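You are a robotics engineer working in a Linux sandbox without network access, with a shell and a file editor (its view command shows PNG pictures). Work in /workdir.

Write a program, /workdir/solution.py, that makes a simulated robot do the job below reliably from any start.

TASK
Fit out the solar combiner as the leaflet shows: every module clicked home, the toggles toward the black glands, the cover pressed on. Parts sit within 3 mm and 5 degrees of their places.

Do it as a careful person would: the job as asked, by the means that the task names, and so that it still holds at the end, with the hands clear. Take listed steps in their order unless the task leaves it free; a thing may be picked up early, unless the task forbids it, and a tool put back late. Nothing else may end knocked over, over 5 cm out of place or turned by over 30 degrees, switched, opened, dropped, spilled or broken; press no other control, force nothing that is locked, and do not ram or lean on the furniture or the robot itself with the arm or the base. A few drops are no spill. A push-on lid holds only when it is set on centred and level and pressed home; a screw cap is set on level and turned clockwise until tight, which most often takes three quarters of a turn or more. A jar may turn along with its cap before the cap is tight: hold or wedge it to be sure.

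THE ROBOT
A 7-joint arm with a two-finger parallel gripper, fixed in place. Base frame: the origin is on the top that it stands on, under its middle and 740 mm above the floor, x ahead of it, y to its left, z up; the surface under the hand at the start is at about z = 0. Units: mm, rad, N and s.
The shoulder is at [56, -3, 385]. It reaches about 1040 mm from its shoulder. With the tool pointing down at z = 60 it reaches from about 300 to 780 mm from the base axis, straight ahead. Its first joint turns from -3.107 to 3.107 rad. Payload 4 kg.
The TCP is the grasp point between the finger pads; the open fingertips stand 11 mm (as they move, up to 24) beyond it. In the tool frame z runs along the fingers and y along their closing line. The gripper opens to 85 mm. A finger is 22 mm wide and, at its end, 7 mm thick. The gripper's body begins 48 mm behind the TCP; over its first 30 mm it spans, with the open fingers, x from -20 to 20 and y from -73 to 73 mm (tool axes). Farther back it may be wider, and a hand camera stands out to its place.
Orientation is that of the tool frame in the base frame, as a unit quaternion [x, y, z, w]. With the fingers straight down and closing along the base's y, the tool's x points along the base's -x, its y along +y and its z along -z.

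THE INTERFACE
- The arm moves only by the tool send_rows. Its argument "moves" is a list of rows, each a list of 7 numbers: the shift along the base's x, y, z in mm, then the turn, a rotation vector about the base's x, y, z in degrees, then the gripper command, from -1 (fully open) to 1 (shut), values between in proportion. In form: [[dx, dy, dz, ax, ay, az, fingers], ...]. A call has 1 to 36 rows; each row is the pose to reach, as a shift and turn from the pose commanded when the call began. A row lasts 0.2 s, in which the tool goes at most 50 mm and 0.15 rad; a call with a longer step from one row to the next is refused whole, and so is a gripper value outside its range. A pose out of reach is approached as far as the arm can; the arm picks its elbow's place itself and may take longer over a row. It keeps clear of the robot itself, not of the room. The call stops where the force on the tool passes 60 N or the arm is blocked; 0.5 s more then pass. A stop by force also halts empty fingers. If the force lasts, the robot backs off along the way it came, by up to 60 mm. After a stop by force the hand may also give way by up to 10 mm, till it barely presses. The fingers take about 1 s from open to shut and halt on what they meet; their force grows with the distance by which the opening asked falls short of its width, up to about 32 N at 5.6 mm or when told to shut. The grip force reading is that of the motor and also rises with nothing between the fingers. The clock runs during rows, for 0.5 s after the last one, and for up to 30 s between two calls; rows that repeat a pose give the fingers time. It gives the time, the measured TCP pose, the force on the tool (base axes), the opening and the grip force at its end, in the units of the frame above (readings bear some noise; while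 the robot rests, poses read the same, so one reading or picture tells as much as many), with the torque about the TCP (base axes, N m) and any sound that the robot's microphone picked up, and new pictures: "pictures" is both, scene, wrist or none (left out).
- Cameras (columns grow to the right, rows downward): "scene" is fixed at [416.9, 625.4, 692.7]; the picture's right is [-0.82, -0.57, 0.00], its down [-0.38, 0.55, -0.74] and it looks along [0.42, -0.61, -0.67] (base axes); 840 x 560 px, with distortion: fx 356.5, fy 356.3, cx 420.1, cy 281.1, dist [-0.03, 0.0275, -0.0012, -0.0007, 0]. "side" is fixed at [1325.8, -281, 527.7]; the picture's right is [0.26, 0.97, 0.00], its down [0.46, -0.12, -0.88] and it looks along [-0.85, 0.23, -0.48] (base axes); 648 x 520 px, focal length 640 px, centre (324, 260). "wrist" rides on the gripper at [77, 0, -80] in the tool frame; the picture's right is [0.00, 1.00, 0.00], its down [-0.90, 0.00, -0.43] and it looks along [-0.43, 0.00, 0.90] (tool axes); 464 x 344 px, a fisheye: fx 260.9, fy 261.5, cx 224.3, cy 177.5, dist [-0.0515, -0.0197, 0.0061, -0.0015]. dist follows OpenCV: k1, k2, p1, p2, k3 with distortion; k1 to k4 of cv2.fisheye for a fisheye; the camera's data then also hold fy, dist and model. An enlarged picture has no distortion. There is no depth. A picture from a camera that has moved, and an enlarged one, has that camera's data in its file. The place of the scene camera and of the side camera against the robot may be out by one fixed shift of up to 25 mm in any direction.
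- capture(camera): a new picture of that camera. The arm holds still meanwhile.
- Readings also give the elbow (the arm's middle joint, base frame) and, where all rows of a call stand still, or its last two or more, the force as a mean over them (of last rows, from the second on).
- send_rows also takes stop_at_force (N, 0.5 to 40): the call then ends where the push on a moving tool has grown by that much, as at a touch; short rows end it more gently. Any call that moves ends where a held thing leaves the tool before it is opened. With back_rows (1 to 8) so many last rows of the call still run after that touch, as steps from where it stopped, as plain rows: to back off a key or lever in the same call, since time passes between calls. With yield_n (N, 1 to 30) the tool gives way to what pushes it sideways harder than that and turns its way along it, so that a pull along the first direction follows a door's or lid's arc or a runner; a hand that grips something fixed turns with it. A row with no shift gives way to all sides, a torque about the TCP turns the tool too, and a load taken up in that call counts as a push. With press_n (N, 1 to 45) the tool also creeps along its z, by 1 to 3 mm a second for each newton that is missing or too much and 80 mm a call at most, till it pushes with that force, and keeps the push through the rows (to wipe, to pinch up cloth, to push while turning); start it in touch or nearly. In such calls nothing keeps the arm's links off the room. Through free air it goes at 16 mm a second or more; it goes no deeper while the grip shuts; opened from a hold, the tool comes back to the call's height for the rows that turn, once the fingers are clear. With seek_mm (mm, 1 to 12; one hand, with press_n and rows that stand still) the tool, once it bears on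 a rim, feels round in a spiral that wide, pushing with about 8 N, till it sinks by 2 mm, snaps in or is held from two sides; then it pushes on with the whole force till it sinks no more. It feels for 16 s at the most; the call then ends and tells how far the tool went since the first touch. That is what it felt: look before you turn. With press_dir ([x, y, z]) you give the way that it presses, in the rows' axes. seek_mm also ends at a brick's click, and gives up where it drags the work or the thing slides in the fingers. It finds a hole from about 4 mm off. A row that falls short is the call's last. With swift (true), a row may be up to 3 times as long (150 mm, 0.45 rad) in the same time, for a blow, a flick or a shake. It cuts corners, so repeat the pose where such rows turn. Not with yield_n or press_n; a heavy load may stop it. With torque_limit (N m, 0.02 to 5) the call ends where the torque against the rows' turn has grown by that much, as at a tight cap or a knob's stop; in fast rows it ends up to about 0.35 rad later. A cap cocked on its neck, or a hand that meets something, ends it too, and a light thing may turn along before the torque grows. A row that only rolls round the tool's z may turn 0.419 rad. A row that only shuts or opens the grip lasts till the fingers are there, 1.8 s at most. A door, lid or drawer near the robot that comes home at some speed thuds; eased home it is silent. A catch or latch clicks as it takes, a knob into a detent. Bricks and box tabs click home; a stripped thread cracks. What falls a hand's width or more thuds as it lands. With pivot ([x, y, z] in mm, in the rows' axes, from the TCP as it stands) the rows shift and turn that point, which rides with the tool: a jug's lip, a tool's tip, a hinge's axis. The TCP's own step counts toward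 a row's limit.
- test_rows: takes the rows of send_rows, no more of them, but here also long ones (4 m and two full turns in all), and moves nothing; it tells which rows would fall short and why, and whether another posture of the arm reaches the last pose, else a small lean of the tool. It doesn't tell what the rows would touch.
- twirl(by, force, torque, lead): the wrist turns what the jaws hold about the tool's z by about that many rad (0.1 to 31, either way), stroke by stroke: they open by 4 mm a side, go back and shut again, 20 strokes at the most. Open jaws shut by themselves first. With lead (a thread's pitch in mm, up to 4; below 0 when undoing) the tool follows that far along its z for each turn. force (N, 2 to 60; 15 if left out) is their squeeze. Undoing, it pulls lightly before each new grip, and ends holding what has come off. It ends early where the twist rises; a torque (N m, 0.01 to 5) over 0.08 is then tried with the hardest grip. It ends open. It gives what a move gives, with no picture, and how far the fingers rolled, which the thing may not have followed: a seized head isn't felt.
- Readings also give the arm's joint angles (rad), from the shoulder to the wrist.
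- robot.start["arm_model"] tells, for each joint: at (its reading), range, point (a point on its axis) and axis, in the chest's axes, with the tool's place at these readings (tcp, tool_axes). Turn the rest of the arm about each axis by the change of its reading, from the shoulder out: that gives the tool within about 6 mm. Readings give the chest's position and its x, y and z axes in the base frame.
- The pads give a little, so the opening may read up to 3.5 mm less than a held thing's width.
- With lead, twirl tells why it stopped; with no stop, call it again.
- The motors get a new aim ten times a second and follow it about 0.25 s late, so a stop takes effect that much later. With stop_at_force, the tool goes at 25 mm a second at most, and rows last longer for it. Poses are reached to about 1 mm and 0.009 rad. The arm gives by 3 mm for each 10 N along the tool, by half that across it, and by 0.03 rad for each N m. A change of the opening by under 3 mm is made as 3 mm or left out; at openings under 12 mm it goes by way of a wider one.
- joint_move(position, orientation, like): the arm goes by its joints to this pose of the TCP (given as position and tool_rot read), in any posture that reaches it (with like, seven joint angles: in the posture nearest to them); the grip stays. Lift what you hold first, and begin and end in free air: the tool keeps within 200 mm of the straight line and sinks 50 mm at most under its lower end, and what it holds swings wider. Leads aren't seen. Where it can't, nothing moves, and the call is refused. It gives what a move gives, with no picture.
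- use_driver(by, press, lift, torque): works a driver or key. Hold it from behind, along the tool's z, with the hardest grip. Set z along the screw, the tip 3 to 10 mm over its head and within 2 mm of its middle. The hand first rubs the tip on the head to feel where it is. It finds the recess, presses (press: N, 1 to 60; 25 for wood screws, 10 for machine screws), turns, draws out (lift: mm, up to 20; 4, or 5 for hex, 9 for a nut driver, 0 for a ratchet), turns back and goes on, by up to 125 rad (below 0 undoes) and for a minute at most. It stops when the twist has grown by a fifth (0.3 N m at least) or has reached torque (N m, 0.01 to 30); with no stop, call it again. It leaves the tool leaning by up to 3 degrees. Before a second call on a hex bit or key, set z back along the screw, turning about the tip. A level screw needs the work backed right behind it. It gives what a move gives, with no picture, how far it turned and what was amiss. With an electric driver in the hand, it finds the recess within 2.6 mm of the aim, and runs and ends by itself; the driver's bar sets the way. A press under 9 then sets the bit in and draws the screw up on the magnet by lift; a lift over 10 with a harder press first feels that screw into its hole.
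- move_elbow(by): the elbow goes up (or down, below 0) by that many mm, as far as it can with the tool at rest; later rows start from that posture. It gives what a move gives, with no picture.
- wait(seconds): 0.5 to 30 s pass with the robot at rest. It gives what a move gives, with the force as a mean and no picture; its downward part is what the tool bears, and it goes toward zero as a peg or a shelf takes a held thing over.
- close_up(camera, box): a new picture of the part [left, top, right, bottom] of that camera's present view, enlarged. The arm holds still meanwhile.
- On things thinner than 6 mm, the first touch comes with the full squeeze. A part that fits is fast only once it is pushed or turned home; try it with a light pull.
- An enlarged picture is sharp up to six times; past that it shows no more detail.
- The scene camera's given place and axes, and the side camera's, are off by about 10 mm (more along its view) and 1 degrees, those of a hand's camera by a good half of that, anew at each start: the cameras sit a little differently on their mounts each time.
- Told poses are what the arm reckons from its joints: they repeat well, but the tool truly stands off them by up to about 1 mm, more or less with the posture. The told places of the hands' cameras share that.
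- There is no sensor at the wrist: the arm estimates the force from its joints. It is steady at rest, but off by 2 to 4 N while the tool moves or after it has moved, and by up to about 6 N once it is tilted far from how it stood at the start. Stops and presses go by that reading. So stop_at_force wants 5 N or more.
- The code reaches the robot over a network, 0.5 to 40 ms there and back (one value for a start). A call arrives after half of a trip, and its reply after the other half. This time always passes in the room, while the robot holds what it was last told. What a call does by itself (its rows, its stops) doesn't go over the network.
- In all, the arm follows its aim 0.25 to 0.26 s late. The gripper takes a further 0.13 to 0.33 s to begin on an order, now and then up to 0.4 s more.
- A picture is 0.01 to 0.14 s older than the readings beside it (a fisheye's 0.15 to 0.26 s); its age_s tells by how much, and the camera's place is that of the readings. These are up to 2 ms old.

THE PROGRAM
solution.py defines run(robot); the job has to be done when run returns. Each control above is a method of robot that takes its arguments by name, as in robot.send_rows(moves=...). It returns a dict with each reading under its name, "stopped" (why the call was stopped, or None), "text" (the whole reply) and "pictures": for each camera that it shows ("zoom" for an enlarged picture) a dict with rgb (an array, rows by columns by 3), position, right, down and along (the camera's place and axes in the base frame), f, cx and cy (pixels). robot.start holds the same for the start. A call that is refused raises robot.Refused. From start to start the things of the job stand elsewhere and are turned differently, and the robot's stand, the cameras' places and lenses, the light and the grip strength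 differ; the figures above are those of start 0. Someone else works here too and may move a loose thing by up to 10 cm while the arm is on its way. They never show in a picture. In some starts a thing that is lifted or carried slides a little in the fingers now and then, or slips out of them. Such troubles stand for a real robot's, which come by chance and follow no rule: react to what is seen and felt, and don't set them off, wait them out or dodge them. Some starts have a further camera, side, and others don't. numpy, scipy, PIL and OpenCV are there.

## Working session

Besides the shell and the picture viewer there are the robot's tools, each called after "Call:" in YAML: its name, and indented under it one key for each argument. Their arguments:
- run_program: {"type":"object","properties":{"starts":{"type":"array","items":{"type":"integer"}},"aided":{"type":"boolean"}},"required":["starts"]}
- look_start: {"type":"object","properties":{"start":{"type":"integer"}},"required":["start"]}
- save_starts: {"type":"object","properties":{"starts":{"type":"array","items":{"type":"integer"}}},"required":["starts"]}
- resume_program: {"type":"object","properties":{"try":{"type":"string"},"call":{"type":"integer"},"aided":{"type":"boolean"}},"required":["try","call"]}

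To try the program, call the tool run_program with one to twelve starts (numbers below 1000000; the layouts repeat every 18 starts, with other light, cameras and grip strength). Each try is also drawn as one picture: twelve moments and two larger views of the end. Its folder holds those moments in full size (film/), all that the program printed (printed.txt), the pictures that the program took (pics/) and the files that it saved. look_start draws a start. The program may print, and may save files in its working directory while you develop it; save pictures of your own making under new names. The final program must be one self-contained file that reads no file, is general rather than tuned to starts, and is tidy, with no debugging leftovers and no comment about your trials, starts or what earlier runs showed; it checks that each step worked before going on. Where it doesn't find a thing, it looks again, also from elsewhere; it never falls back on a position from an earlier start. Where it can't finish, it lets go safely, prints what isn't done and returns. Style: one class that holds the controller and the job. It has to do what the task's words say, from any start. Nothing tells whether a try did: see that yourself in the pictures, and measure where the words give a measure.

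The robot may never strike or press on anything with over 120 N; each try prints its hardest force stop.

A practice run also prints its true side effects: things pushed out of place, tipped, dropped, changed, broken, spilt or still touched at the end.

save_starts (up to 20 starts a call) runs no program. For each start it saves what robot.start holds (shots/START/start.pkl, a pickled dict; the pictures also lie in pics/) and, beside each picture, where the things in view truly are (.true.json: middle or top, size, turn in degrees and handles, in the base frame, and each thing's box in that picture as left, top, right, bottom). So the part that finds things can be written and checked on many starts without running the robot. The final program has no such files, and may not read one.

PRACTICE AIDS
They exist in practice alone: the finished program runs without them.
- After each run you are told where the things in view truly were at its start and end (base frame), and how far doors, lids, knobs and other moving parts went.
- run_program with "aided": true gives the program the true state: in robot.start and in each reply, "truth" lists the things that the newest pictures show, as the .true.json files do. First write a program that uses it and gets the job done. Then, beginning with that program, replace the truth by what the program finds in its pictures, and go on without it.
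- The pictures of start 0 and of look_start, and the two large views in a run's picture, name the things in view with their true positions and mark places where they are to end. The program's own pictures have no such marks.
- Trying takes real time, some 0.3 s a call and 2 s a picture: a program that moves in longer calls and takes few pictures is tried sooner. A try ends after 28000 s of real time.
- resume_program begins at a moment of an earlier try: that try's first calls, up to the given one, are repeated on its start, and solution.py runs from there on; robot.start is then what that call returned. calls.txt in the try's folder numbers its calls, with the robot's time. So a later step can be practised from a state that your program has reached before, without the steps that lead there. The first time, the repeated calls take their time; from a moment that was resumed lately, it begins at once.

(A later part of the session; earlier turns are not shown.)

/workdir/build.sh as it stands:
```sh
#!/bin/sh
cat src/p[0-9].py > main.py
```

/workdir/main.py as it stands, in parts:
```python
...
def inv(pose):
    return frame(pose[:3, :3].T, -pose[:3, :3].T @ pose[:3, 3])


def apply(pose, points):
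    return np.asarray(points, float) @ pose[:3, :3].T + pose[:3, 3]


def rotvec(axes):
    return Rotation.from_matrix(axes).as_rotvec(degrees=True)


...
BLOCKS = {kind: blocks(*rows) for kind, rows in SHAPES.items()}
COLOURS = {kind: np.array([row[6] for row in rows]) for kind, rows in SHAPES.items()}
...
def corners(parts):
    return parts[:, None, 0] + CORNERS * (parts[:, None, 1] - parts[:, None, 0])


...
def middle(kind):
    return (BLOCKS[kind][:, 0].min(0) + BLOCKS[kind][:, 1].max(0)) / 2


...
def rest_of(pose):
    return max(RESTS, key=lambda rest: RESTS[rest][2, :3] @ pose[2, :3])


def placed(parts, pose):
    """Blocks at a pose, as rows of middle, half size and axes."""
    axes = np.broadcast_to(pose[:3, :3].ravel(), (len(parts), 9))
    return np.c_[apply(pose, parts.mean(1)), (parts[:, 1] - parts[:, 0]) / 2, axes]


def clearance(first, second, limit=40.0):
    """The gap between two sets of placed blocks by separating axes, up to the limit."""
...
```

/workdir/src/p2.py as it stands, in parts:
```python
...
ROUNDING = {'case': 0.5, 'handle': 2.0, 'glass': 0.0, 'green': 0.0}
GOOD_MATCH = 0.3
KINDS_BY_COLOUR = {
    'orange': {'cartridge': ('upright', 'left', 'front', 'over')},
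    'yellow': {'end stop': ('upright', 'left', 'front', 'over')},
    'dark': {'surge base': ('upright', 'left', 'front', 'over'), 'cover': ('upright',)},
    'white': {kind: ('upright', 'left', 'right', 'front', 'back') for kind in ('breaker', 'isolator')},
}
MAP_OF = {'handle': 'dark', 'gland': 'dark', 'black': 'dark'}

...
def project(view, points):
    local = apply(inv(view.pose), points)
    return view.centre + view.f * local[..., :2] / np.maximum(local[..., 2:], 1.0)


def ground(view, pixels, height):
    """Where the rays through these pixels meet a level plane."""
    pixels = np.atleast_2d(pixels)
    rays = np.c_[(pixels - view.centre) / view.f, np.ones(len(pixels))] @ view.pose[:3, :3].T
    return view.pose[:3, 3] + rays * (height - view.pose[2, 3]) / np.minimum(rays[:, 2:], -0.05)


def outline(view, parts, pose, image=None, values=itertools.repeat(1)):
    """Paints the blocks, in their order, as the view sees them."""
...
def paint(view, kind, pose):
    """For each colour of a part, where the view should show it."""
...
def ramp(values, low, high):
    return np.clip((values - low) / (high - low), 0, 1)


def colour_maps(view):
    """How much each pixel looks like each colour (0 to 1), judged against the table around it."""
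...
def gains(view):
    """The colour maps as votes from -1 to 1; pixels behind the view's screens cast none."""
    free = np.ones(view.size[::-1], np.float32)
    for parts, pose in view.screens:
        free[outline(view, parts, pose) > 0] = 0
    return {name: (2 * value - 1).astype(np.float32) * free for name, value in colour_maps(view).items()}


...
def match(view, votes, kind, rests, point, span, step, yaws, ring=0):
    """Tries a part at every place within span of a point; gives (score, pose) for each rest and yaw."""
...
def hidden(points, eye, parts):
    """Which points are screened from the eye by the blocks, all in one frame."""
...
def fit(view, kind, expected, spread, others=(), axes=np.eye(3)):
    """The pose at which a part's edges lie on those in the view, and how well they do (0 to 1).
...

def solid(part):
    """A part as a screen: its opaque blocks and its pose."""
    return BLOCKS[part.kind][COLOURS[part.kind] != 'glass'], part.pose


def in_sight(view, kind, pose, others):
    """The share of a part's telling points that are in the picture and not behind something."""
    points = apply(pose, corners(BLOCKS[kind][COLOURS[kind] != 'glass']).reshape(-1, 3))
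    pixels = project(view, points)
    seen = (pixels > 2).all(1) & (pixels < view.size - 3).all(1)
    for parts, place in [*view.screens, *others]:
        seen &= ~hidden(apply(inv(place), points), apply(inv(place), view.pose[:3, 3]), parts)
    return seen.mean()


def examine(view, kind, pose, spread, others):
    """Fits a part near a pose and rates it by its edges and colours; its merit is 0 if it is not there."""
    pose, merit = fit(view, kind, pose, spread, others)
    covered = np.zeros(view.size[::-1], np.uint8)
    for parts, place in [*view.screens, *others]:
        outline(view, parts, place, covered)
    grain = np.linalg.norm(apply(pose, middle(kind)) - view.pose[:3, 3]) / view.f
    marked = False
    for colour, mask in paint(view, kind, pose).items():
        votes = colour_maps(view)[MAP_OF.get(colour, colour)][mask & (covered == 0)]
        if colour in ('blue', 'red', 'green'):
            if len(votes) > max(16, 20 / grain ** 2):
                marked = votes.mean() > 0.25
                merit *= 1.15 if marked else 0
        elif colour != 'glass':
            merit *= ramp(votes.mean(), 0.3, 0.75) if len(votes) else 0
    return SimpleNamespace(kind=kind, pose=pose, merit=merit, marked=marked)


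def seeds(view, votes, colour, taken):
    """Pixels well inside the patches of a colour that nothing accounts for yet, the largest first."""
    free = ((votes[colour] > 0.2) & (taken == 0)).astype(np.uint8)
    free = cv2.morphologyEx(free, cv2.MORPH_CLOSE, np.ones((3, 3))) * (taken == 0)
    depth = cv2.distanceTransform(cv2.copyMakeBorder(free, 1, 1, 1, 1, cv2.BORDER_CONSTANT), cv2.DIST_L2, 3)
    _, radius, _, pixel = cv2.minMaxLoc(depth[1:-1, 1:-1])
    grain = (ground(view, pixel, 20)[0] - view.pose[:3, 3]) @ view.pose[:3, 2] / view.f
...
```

View /workdir/v/a.png

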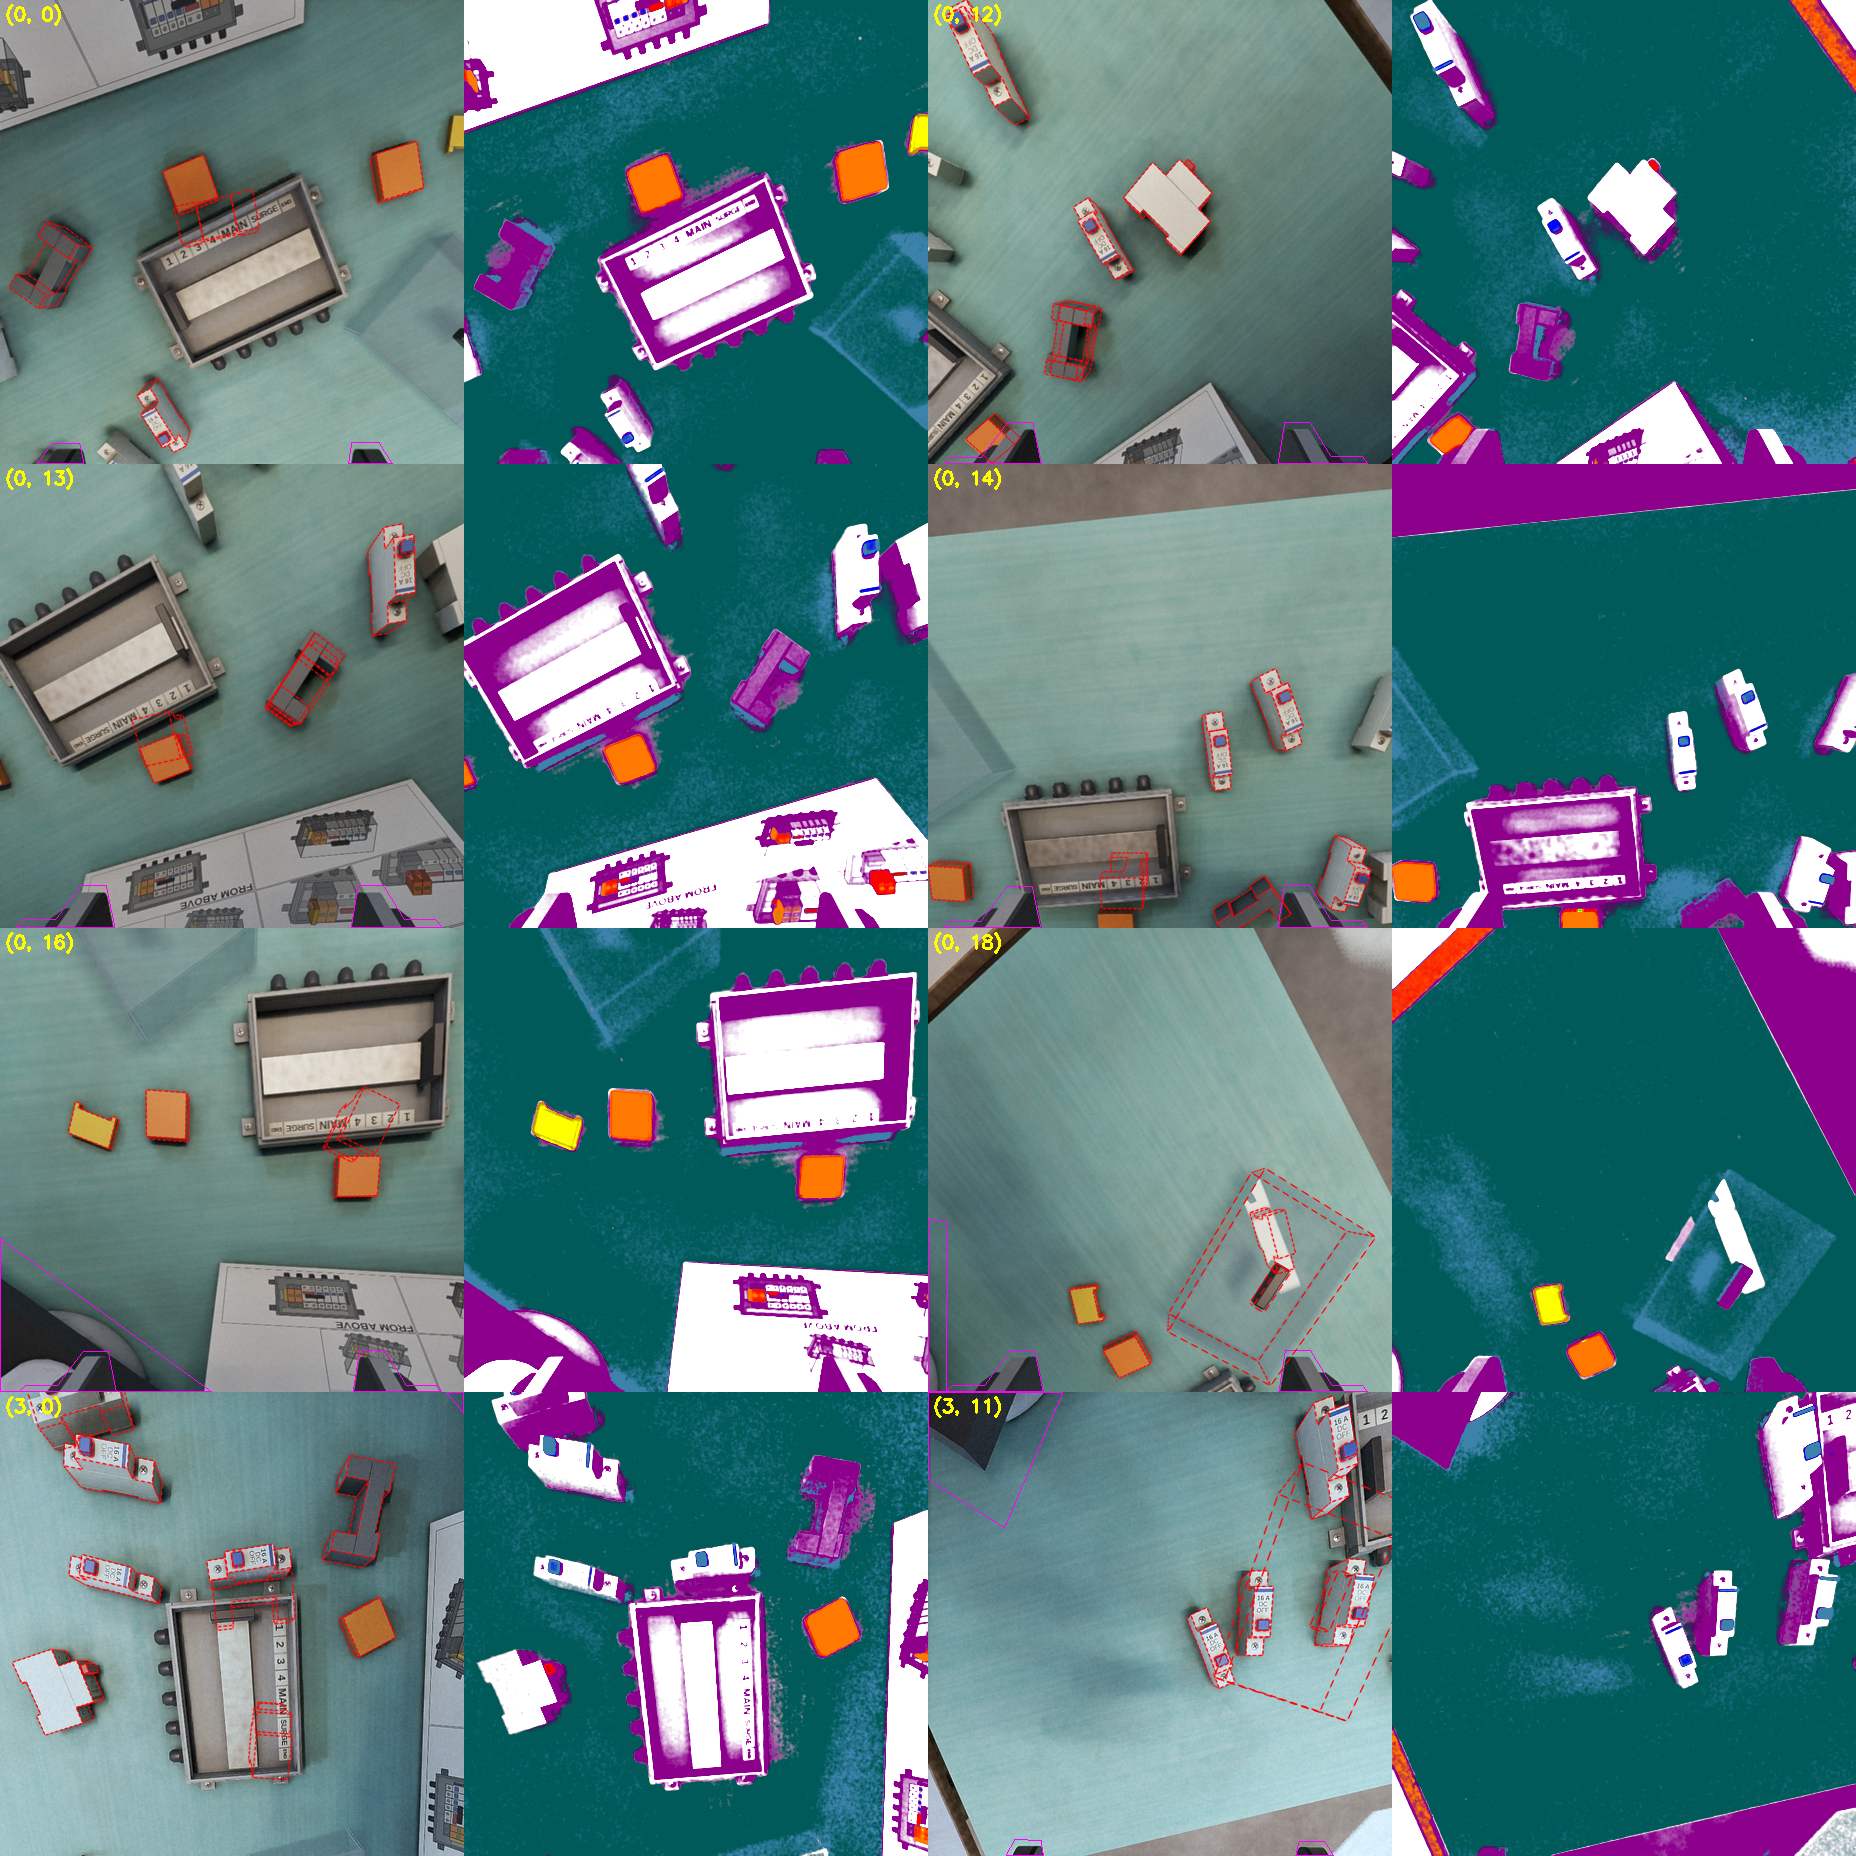

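```bash
cd /workdir && python3 - <<'E'
s=open('src/p2.py').read()
a=s.index("def solid(")
s=s[:a]+'''def solid(part):
    """A part as a screen: its opaque blocks and its pose."""
    return BLOCKS[part.kind][COLOURS[part.kind] != 'glass'], part.pose


def bulk(part):
    return placed(BLOCKS[part.kind], part.pose)


def covering(view, screens):
    covered = np.zeros(view.size[::-1], np.uint8)
    for parts, pose in screens:
        outline(view, parts, pose, covered)
    return covered


def in_sight(view, kind, pose, others):
    """The share of a part's corners that are in the picture and not behind something else."""
    points = apply(pose, corners(BLOCKS[kind][COLOURS[kind] != 'glass']).reshape(-1, 3))
    pixels = project(view, points)
    seen = (pixels > 2).all(1) & (pixels < view.size - 3).all(1)
    for parts, place in [*view.screens, *others]:
        seen &= ~hidden(apply(inv(place), points), apply(inv(place), view.pose[:3, 3]), parts)
    return seen.mean()


def examine(view, kind, pose, spread, others):
    """Fits a part near a pose and rates it by its edges and colours."""
    pose, merit = fit(view, kind, pose, spread, others)
    merit *= (1.3 if kind == 'cover' else 1.0) * (0.85 if rest_of(pose) in ('front', 'back', 'over') else 1.0)
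    free = covering(view, view.screens + others) == 0
    grain = np.linalg.norm(apply(pose, middle(kind)) - view.pose[:3, 3]) / view.f
    marked = False
    for colour, mask in paint(view, kind, pose).items():
        votes = colour_maps(view)[MAP_OF.get(colour, colour)][mask & free]
        if colour in ('blue', 'red', 'green'):
            if len(votes) > max(16, 20 / grain ** 2):
                marked = votes.mean() > 0.25
                merit *= 1.15 if marked else 0
        elif colour != 'glass':
            merit *= ramp(votes.mean(), 0.3, 0.7) if len(votes) > 0.4 * mask.sum() else 0
    return SimpleNamespace(kind=kind, pose=pose, merit=float(merit), marked=marked)


def thickest(view, patch):
    """The pixel deepest inside a patch, and that depth in mm."""
    depth = cv2.distanceTransform(np.pad(patch.astype(np.uint8), 1), cv2.DIST_L2, 3)[1:-1, 1:-1]
    _, radius, _, pixel = cv2.minMaxLoc(depth)
    return pixel, radius * apply(inv(view.pose), ground(view, pixel, 20)[0])[2] / view.f


def candidates(view, votes, kinds, pixel):
    """The likeliest ways for a part of these kinds to make the patch of colour round a pixel."""
    for kind, rests in kinds.items():
        height, span = (70, 24) if kind == 'cover' else (25, 40)
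        yaws = range(0, 360 if kind in ('breaker', 'isolator', 'cartridge') else 360, 12)
        guesses = match(view, votes, kind, rests, ground(view, pixel, height)[0], span, 2.0, yaws)
        taken = []
        for score, pose in guesses:
            same_rest = [other for other in taken if rest_of(other) == rest_of(pose)]
            if score > max(300, 0.6 * guesses[0][0]) and len(same_rest) < 3 and all(
                    np.linalg.norm(rotvec(pose[:3, :3] @ other[:3, :3].T)) > 20 for other in same_rest):
                taken.append(pose)
                yield kind, pose


def scan(view, known, standing, table):
    """The loose parts as they are now: known ones checked against the view, and new ones found in it."""
    parts = []
    for k, part in enumerate(known):
        others = standing + [solid(other) for other in parts + known[k + 1:]]
        if in_sight(view, part.kind, part.pose, others) >= 0.85:
            seen = examine(view, part.kind, part.pose, (3, 3, 0.4, 0.15, 0.15, 4), others)
            if seen.merit < max(GOOD_MATCH, min(0.7, part.merit - 0.15)):
                continue
            part.pose, part.merit, part.marked = seen.pose, seen.merit, part.marked or seen.marked
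        parts.append(part)
    votes = gains(view)
    furniture = np.concatenate([placed(*screen) for screen in standing])
    off_table = 1 - outline(view, *table)
    for colour, kinds in KINDS_BY_COLOUR.items():
        tried = off_table.copy()
        for _ in range(7):
            others = standing + [solid(part) for part in parts]
            covered = covering(view, view.screens + others)
            patch = cv2.morphologyEx((votes[colour] > 0.2).astype(np.uint8), cv2.MORPH_CLOSE, np.ones((3, 3)))
            pixel, depth = thickest(view, patch > cv2.dilate(tried | covered, np.ones((3, 3))))
            if depth < 4.5:
                break
            free = {name: value * (covered == 0) for name, value in votes.items()}
            options = [examine(view, kind, pose, (3, 3, 0.4, 0.15, 0.15, 7), others)
                       for kind, pose in candidates(view, free, kinds, pixel)
                       if in_sight(view, kind, pose, others) >= 0.75
                       and clearance(placed(BLOCKS[kind], pose), furniture) > -5]
            best = max(options, key=lambda option: option.merit, default=None)
            if best is not None and best.merit > GOOD_MATCH:
                rivals = [part for part in parts if clearance(bulk(part), bulk(best)) < -3]
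                if all(rival.merit < best.merit for rival in rivals):
                    parts = [part for part in parts if not any(part is rival for rival in rivals)] + [best]
                    continue
            cv2.circle(tried, pixel, int(35 * view.f / np.linalg.norm(ground(view, pixel, 20) - view.pose[:3, 3])), 1, -1)
    return parts

'''
s=s.replace("GOOD_MATCH = 0.3","GOOD_MATCH = 0.5").replace("        yaws = range(0, 360 if kind in ('breaker', 'isolator', 'cartridge') else 360, 12)\n","").replace("span, 2.0, yaws)","span, 2.0, range(0, 360, 12))")
s=s.replace("""    'dark': {'surge base': ('upright', 'left', 'front', 'over'), 'cover': ('upright',)},
    'white': {kind: ('upright', 'left', 'right', 'front', 'back') for kind in ('breaker', 'isolator')},
""","""    'white': {kind: ('upright', 'left', 'right', 'front', 'back') for kind in ('breaker', 'isolator')},
    'dark': {'surge base': ('upright', 'left', 'front', 'over'), 'cover': ('upright',)},
""")
open('src/p2.py','w').write(s)
E
./build.sh; python3 t3.py 0 3 6 7 9 10 13
```

```text
0 30 [0.69 0.74 0.91] BAD [(14, 'cartridge', 'over', 0.56, 13)] MISS [(15, 'cover'), (18, 'cover')] 38
3 27 [0.76 0.78 0.96] BAD [(14, 'cartridge', 'over', 0.5, 15)] MISS [(0, 'breaker'), (16, 'cover'), (17, 'cover'), (18, 'cartridge')] 45
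6 35 [0.62 0.74 0.84] BAD [] MISS [(12, 'surge base'), (15, 'cover'), (16, 'cover')] 39
7 25 [0.59 0.76 0.94] BAD [(0, 'isolator', 'right', 0.6, 14), (15, 'cartridge', 'left', 0.98, 3)] MISS [(15, 'cartridge'), (16, 'cover'), (17, 'cover')] 37
9 23 [0.65 0.73 0.93] BAD [] MISS [(0, 'end stop'), (11, 'surge base'), (14, 'end stop'), (16, 'cover'), (17, 'cover')] 38
10 33 [0.57 0.77 0.95] BAD [(15, 'cartridge', 'over', 0.66, 17)] MISS [(17, 'cover')] 38
13 26 [0.63 0.74 0.88] BAD [(0, 'isolator', 'right', 0.64, 16)] MISS [(0, 'cover'), (11, 'breaker'), (11, 'surge base'), (13, 'cover'), (16, 'cover')] 35
```

View /workdir/v/a.png

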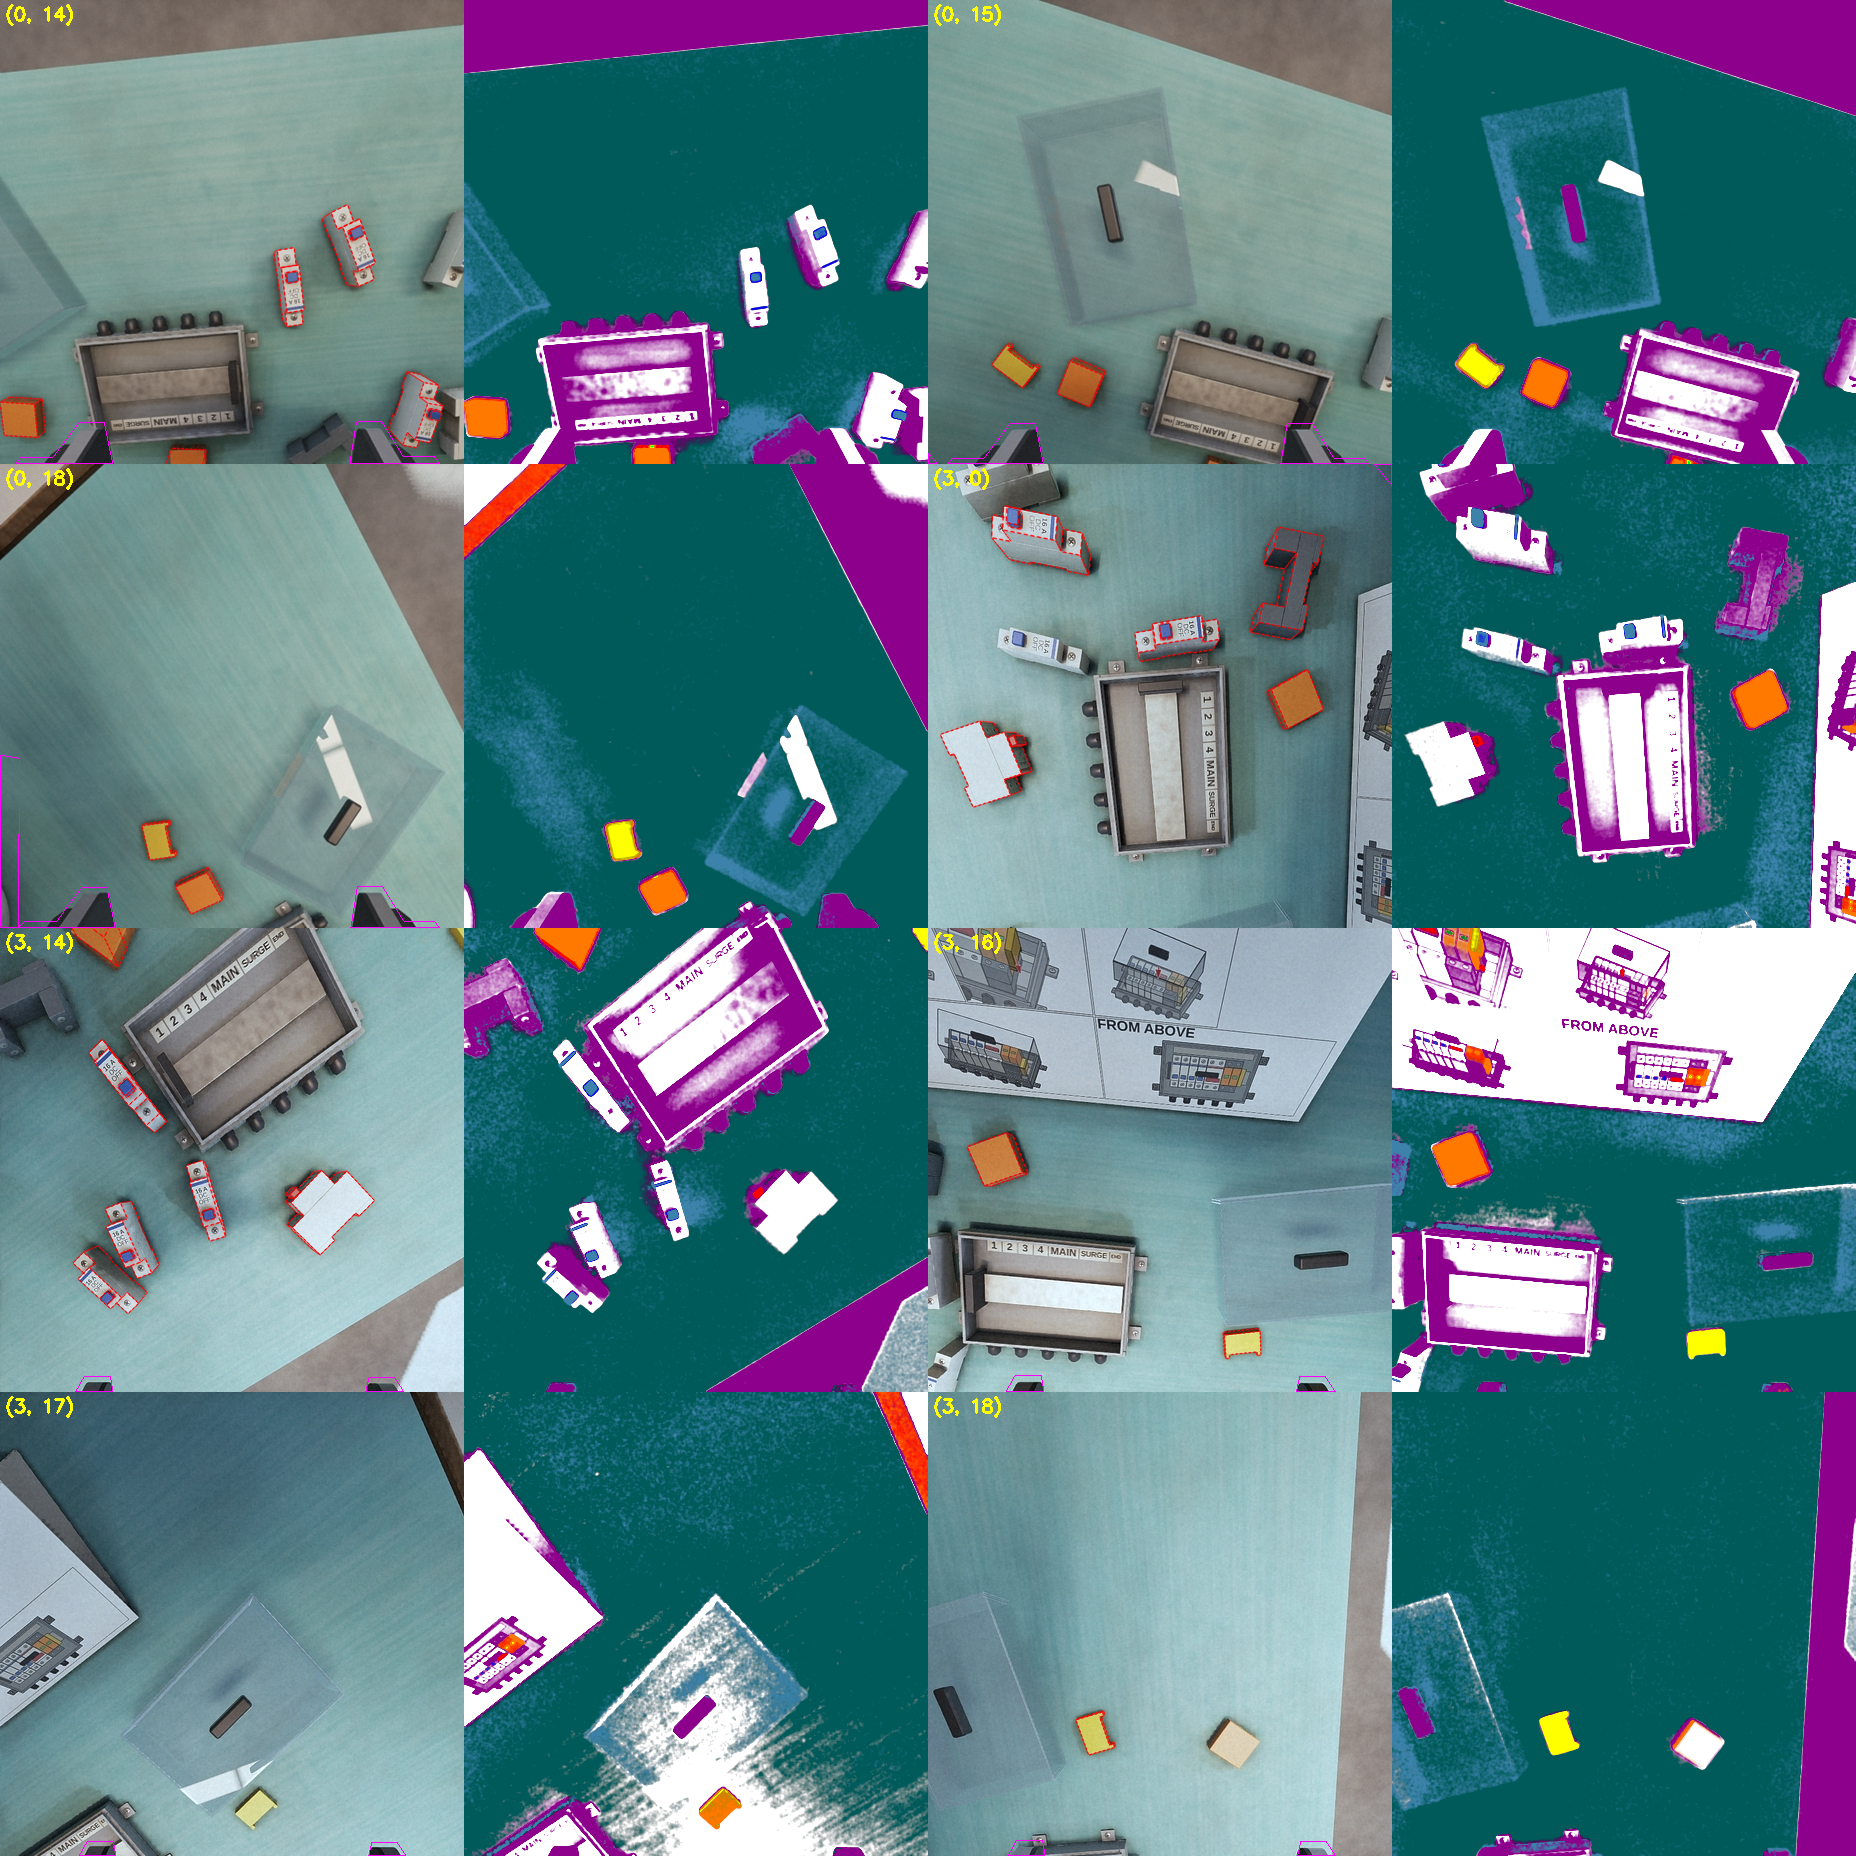

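```bash
cd /workdir && ls && cat src/p1.py
```

```text
__pycache__
boxes.pkl
build.sh
chk.py
dv.py
ex.py
kin.py
m1.pkl
m1.py
m2.pkl
m2.py
m3.pkl
m3.py
main.py
meas.py
mont.py
pics
rect.py
runs
shots
solution.py
src
start0
stf.py
t1.py
t2.py
t3.py
v
vw.py
"""Fits out the solar combiner: breakers, isolator, surge base, cartridges, end stop and cover.

Lengths are in mm and forces in N. A pose is a 4x4 matrix, in the robot's base frame unless said
otherwise. The frame of the box, and of each part as it sits in the box, has x along the rail
toward the end stop, y away from the glands and z up, from the middle of its underside.
"""
import itertools
from functools import lru_cache
from types import SimpleNamespace

import cv2
import numpy as np
from scipy.optimize import least_squares
from scipy.spatial.transform import Rotation

UP = np.array([0.0, 0.0, 1.0])


# ---------------------------------------------------------------- poses

def frame(axes=np.eye(3), origin=(0, 0, 0)):
    pose = np.eye(4)
    pose[:3, :3], pose[:3, 3] = axes, origin
    return pose


def shift(x=0.0, y=0.0, z=0.0):
    return frame(origin=(x, y, z))


def turn(x=0.0, y=0.0, z=0.0):
    """A turn by a rotation vector in degrees."""
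    return frame(cv2.Rodrigues(np.radians([x, y, z]))[0])


def twist(values):
    """A pose from a shift and a rotation vector in degrees."""
    return shift(*values[:3]) @ turn(*values[3:])


def inv(pose):
    return frame(pose[:3, :3].T, -pose[:3, :3].T @ pose[:3, 3])


def apply(pose, points):
    return np.asarray(points, float) @ pose[:3, :3].T + pose[:3, 3]


def rotvec(axes):
    return Rotation.from_matrix(axes).as_rotvec(degrees=True)


def unit(vector):
    return vector / np.linalg.norm(vector, axis=-1, keepdims=True)


def wrap(angle):
    return (angle + np.pi) % (2 * np.pi) - np.pi


def heading(vector):
    return np.degrees(np.arctan2(vector[1], vector[0]))


# ---------------------------------------------------------------- shapes

def blocks(*rows):
    """Rows of (x0, x1, y0, y1, z0, z1) as an array of low and high corners."""
    return np.array([row[:6] for row in rows], float).reshape(-1, 3, 2).transpose(0, 2, 1)


def pair(x0, x1, y0, y1, *rest):
    return [(x0, x1, y0, y1, *rest), (x0, x1, -y1, -y0, *rest)]


def module(half, toggle, colour):
    return [*pair(-half, half, 17.85, 40, 0, 5, 'white'), (-half, half, -40, 40, 5, 44, 'white'),
            (-half, half, -22.5, 22.5, 44, 64, 'white'), (-toggle, toggle, -17, -7, 64, 70.7, colour)]


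SHAPES = {
    'box': [(-98, 98, -68, 68, 0, 5.1, 'case'), *pair(-98, 98, 61.1, 68, 5.1, 25.2, 'case'),
            (91.1, 98, -61.1, 61.1, 5.1, 25.2, 'case'), (-98, -91.1, -61.1, 61.1, 5.1, 25.2, 'case'),
            *pair(-94.3, 94.3, 61.1, 64.2, 25.2, 31.5, 'case'),
            (91.1, 94.3, -61.1, 61.1, 25.2, 31.5, 'case'), (-94.3, -91.1, -61.1, 61.1, 25.2, 31.5, 'case'),
            (-76.2, 87.7, -17.2, 17.2, 5.1, 11.9, 'case'), (-75.3, 84.05, 44, 58.15, 5.1, 5.2, 'case'),
            *pair(98, 113.9, 36.3, 53.8, 0, 3.4, 'case'), *pair(-113.9, -98, 36.3, 53.8, 0, 3.4, 'case'),
            (-84.8, -76.2, -22.3, 22.3, 5.1, 39.7, 'black'),
            *[(x - 8, x + 8, -85, -68, 5, 21, 'gland') for x in (-66, -33, 0, 33, 66)]],
    'breaker': module(8.8, 5.7, 'blue'),
    'isolator': module(17.8, 14.1, 'red'),
    'surge base': [*pair(-17.8, 17.8, 17.85, 40, 0, 5, 'dark'), (-17.8, 17.8, -40, 40, 5, 22, 'dark'),
                   *pair(-17.8, 17.8, 23, 40, 22, 44, 'dark')],
    'cartridge': [(-8.85, 8.85, -22.5, 22.5, 0, 42, 'orange'), (-6, 6, -4.2, 4.2, 42, 42.1, 'green')],
    'end stop': [*pair(-4.5, 4.5, 17.8, 22.5, 0, 5, 'yellow'), (-4.5, 4.5, -22.5, 22.5, 5, 33, 'yellow')],
    'cover': [(-98, 98, -68, 68, 0, 63, 'glass'), (-25, 25, -7, 7, 63, 77, 'handle')],
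    'leaflet foot': [(-250, 250, -50, 50, -1, 0, 'table'), (-210, 210, 0, 50, 0, 1, 'white')],
}
BLOCKS = {kind: blocks(*rows) for kind, rows in SHAPES.items()}
COLOURS = {kind: np.array([row[6] for row in rows]) for kind, rows in SHAPES.items()}
CORNERS = np.array(list(itertools.product((0, 1), repeat=3)))
RESTS = {'upright': turn(), 'left': turn(y=-90), 'right': turn(y=90),
         'front': turn(x=-90), 'back': turn(x=90), 'over': turn(x=180)}


def corners(parts):
    return parts[:, None, 0] + CORNERS * (parts[:, None, 1] - parts[:, None, 0])


@lru_cache(maxsize=None)
def middle(kind):
    return (BLOCKS[kind][:, 0].min(0) + BLOCKS[kind][:, 1].max(0)) / 2


def resting(kind, rest, yaw, spot):
    """The pose of a part that rests on the table with its middle over the spot."""
    pose = turn(z=yaw) @ RESTS[rest] @ shift(*-middle(kind))
    return shift(spot[0], spot[1], -apply(pose, corners(BLOCKS[kind]))[..., 2].min()) @ pose


def rest_of(pose):
    return max(RESTS, key=lambda rest: RESTS[rest][2, :3] @ pose[2, :3])


def placed(parts, pose):
    """Blocks at a pose, as rows of middle, half size and axes."""
    axes = np.broadcast_to(pose[:3, :3].ravel(), (len(parts), 9))
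    return np.c_[apply(pose, parts.mean(1)), (parts[:, 1] - parts[:, 0]) / 2, axes]


def clearance(first, second, limit=40.0):
    """The gap between two sets of placed blocks by separating axes, up to the limit."""
    axes = second[:, 6:].reshape(-1, 3, 3)
    offset = first[:, None, :3] - second[None, :, :3]
    outside = np.maximum(abs(np.einsum('abi,bij->abj', offset, axes)) - second[None, :, 3:6], 0)
    i, j = np.nonzero(np.linalg.norm(outside, axis=2) - np.linalg.norm(first[:, None, 3:6], axis=2) < limit)
    if len(i) == 0:
        return limit
    a, b = first[i, 6:].reshape(-1, 3, 3).transpose(0, 2, 1), axes[j].transpose(0, 2, 1)
    tests = np.concatenate([a, b, np.cross(a[:, :, None], b[:, None]).reshape(-1, 9, 3)], axis=1)
    gaps = (abs(tests @ offset[i, j][..., None]) - abs(tests @ a.transpose(0, 2, 1)) @ first[i, 3:6, None]
            - abs(tests @ b.transpose(0, 2, 1)) @ second[j, 3:6, None])[..., 0]
    size = np.linalg.norm(tests, axis=2)
    return min(limit, np.where(size > 0.01, gaps / np.maximum(size, 0.01), -np.inf).max(1).min())


# ---------------------------------------------------------------- the robot

SHOULDER = np.array([60.0, 0.0, 384.8])
UPPER_ARM, FOREARM, HAND = 420.8, 314.3, 309.5
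JOINT_LIMITS = np.array([2.9, 2.1, 2.9, 2.48, 2.6, 1.98, 2.9])
FULLY_OPEN = 85.0
STAND = blocks((-115, 120, -155, 220, 0, 105), (-105, -35, 130, 200, 105, 1200),
               *[(10, 110, -50, 50, z, z + 85) for z in range(105, 440, 85)])
DOWN = frame(np.diag([1.0, -1.0, -1.0]))
HAND_BODY = blocks((-38, 38, -42, 42, -110, -48), (-20, 20, -73, 73, -78, -48), (38, 97, -20, 20, -116, -73),
                   (-54, -28, -30, 30, -119, -78), (-47, 47, -47, 47, -355, -110), (0, 82, -47, 47, -165, -135))


def fingertip(width):
    """How far the fingertips stand beyond the TCP at an opening."""
    return np.sqrt(57.5 ** 2 - (width / 2 - 5.7) ** 2) - 33


def fingers(narrow, wide):
    """The room that pads and links take, in the tool frame, between two openings."""
    far, near = fingertip(narrow), fingertip(wide)
    return blocks(*pair(-11, 11, narrow / 2, wide / 2 + 7.5, near - 20, far),
                  *pair(-13, 13, narrow / 2, wide / 2 + 15, near - 38, far - 20),
                  (-20, 20, -wide / 2 - 30, wide / 2 + 30, -48, far - 37))


def about_z(angle):
    c, s = np.cos(angle), np.sin(angle)
    return np.array([[c, -s, 0], [s, c, 0], [0, 0, 1]])


def about_y(angle):
    c, s = np.cos(angle), np.sin(angle)
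    return np.array([[c, 0, s], [0, 1, 0], [-s, 0, c]])


def links(q):
    """Poses of the upper arm (at the shoulder), the forearm (at the elbow) and the tool."""
    upper = about_z(q[0]) @ about_y(q[1])
    fore = upper @ about_z(-q[2]) @ about_y(q[3])
    tool = fore @ about_z(-q[4]) @ about_y(q[5]) @ about_z(np.pi - q[6])
    elbow = SHOULDER + UPPER_ARM * upper[:, 2]
    return (frame(upper, SHOULDER), frame(fore, elbow),
            frame(tool, elbow + FOREARM * fore[:, 2] + HAND * tool[:, 2]))


def posture(tool):
    """Joint angles that put the tool at a pose with the elbow as upright as may be, or None."""
    reach = tool[:3, 3] - HAND * tool[:3, 2] - SHOULDER
    length = np.linalg.norm(reach)
    if not 255 < length < 730:
        return None
    along = reach / length
    up = unit(UP - along * along[2])
    side = np.array([along[1] * up[2] - along[2] * up[1], along[2] * up[0] - along[0] * up[2],
                     along[0] * up[1] - along[1] * up[0]])
    foot = (UPPER_ARM ** 2 - FOREARM ** 2 + length ** 2) / (2 * length)
    for swivel in (0, 0.3, -0.3, 0.6, -0.6):
        elbow = foot * along + np.sqrt(UPPER_ARM ** 2 - foot ** 2) * (up * np.cos(swivel) + side * np.sin(swivel))
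        q1, q2 = np.arctan2(elbow[1], elbow[0]), np.arccos(elbow[2] / UPPER_ARM)
        if elbow[:2] @ reach[:2] < 0:
            q1, q2 = wrap(q1 + np.pi), -q2
        upper = about_z(q1) @ about_y(q2)
        fore = upper.T @ (reach - elbow) / FOREARM
        q3, q4 = -np.arctan2(fore[1], fore[0]), np.arccos(min(fore[2], 1))
        hand = (upper @ about_z(-q3) @ about_y(q4)).T @ tool[:3, :3]
        q5, q6 = -np.arctan2(hand[1, 2], hand[0, 2]), np.arccos(min(hand[2, 2], 1))
        q7 = np.pi - np.arctan2(hand[2, 1], -hand[2, 0])
        if abs(q5) > 2:
            q5, q6, q7 = q5 + np.pi, -q6, q7 + np.pi
        q = wrap(np.array([q1, q2, q3, q4, q5, q6, q7]))
        if (abs(q) < JOINT_LIMITS).all() and abs(q6) > 0.2:
            return q
    return None
```

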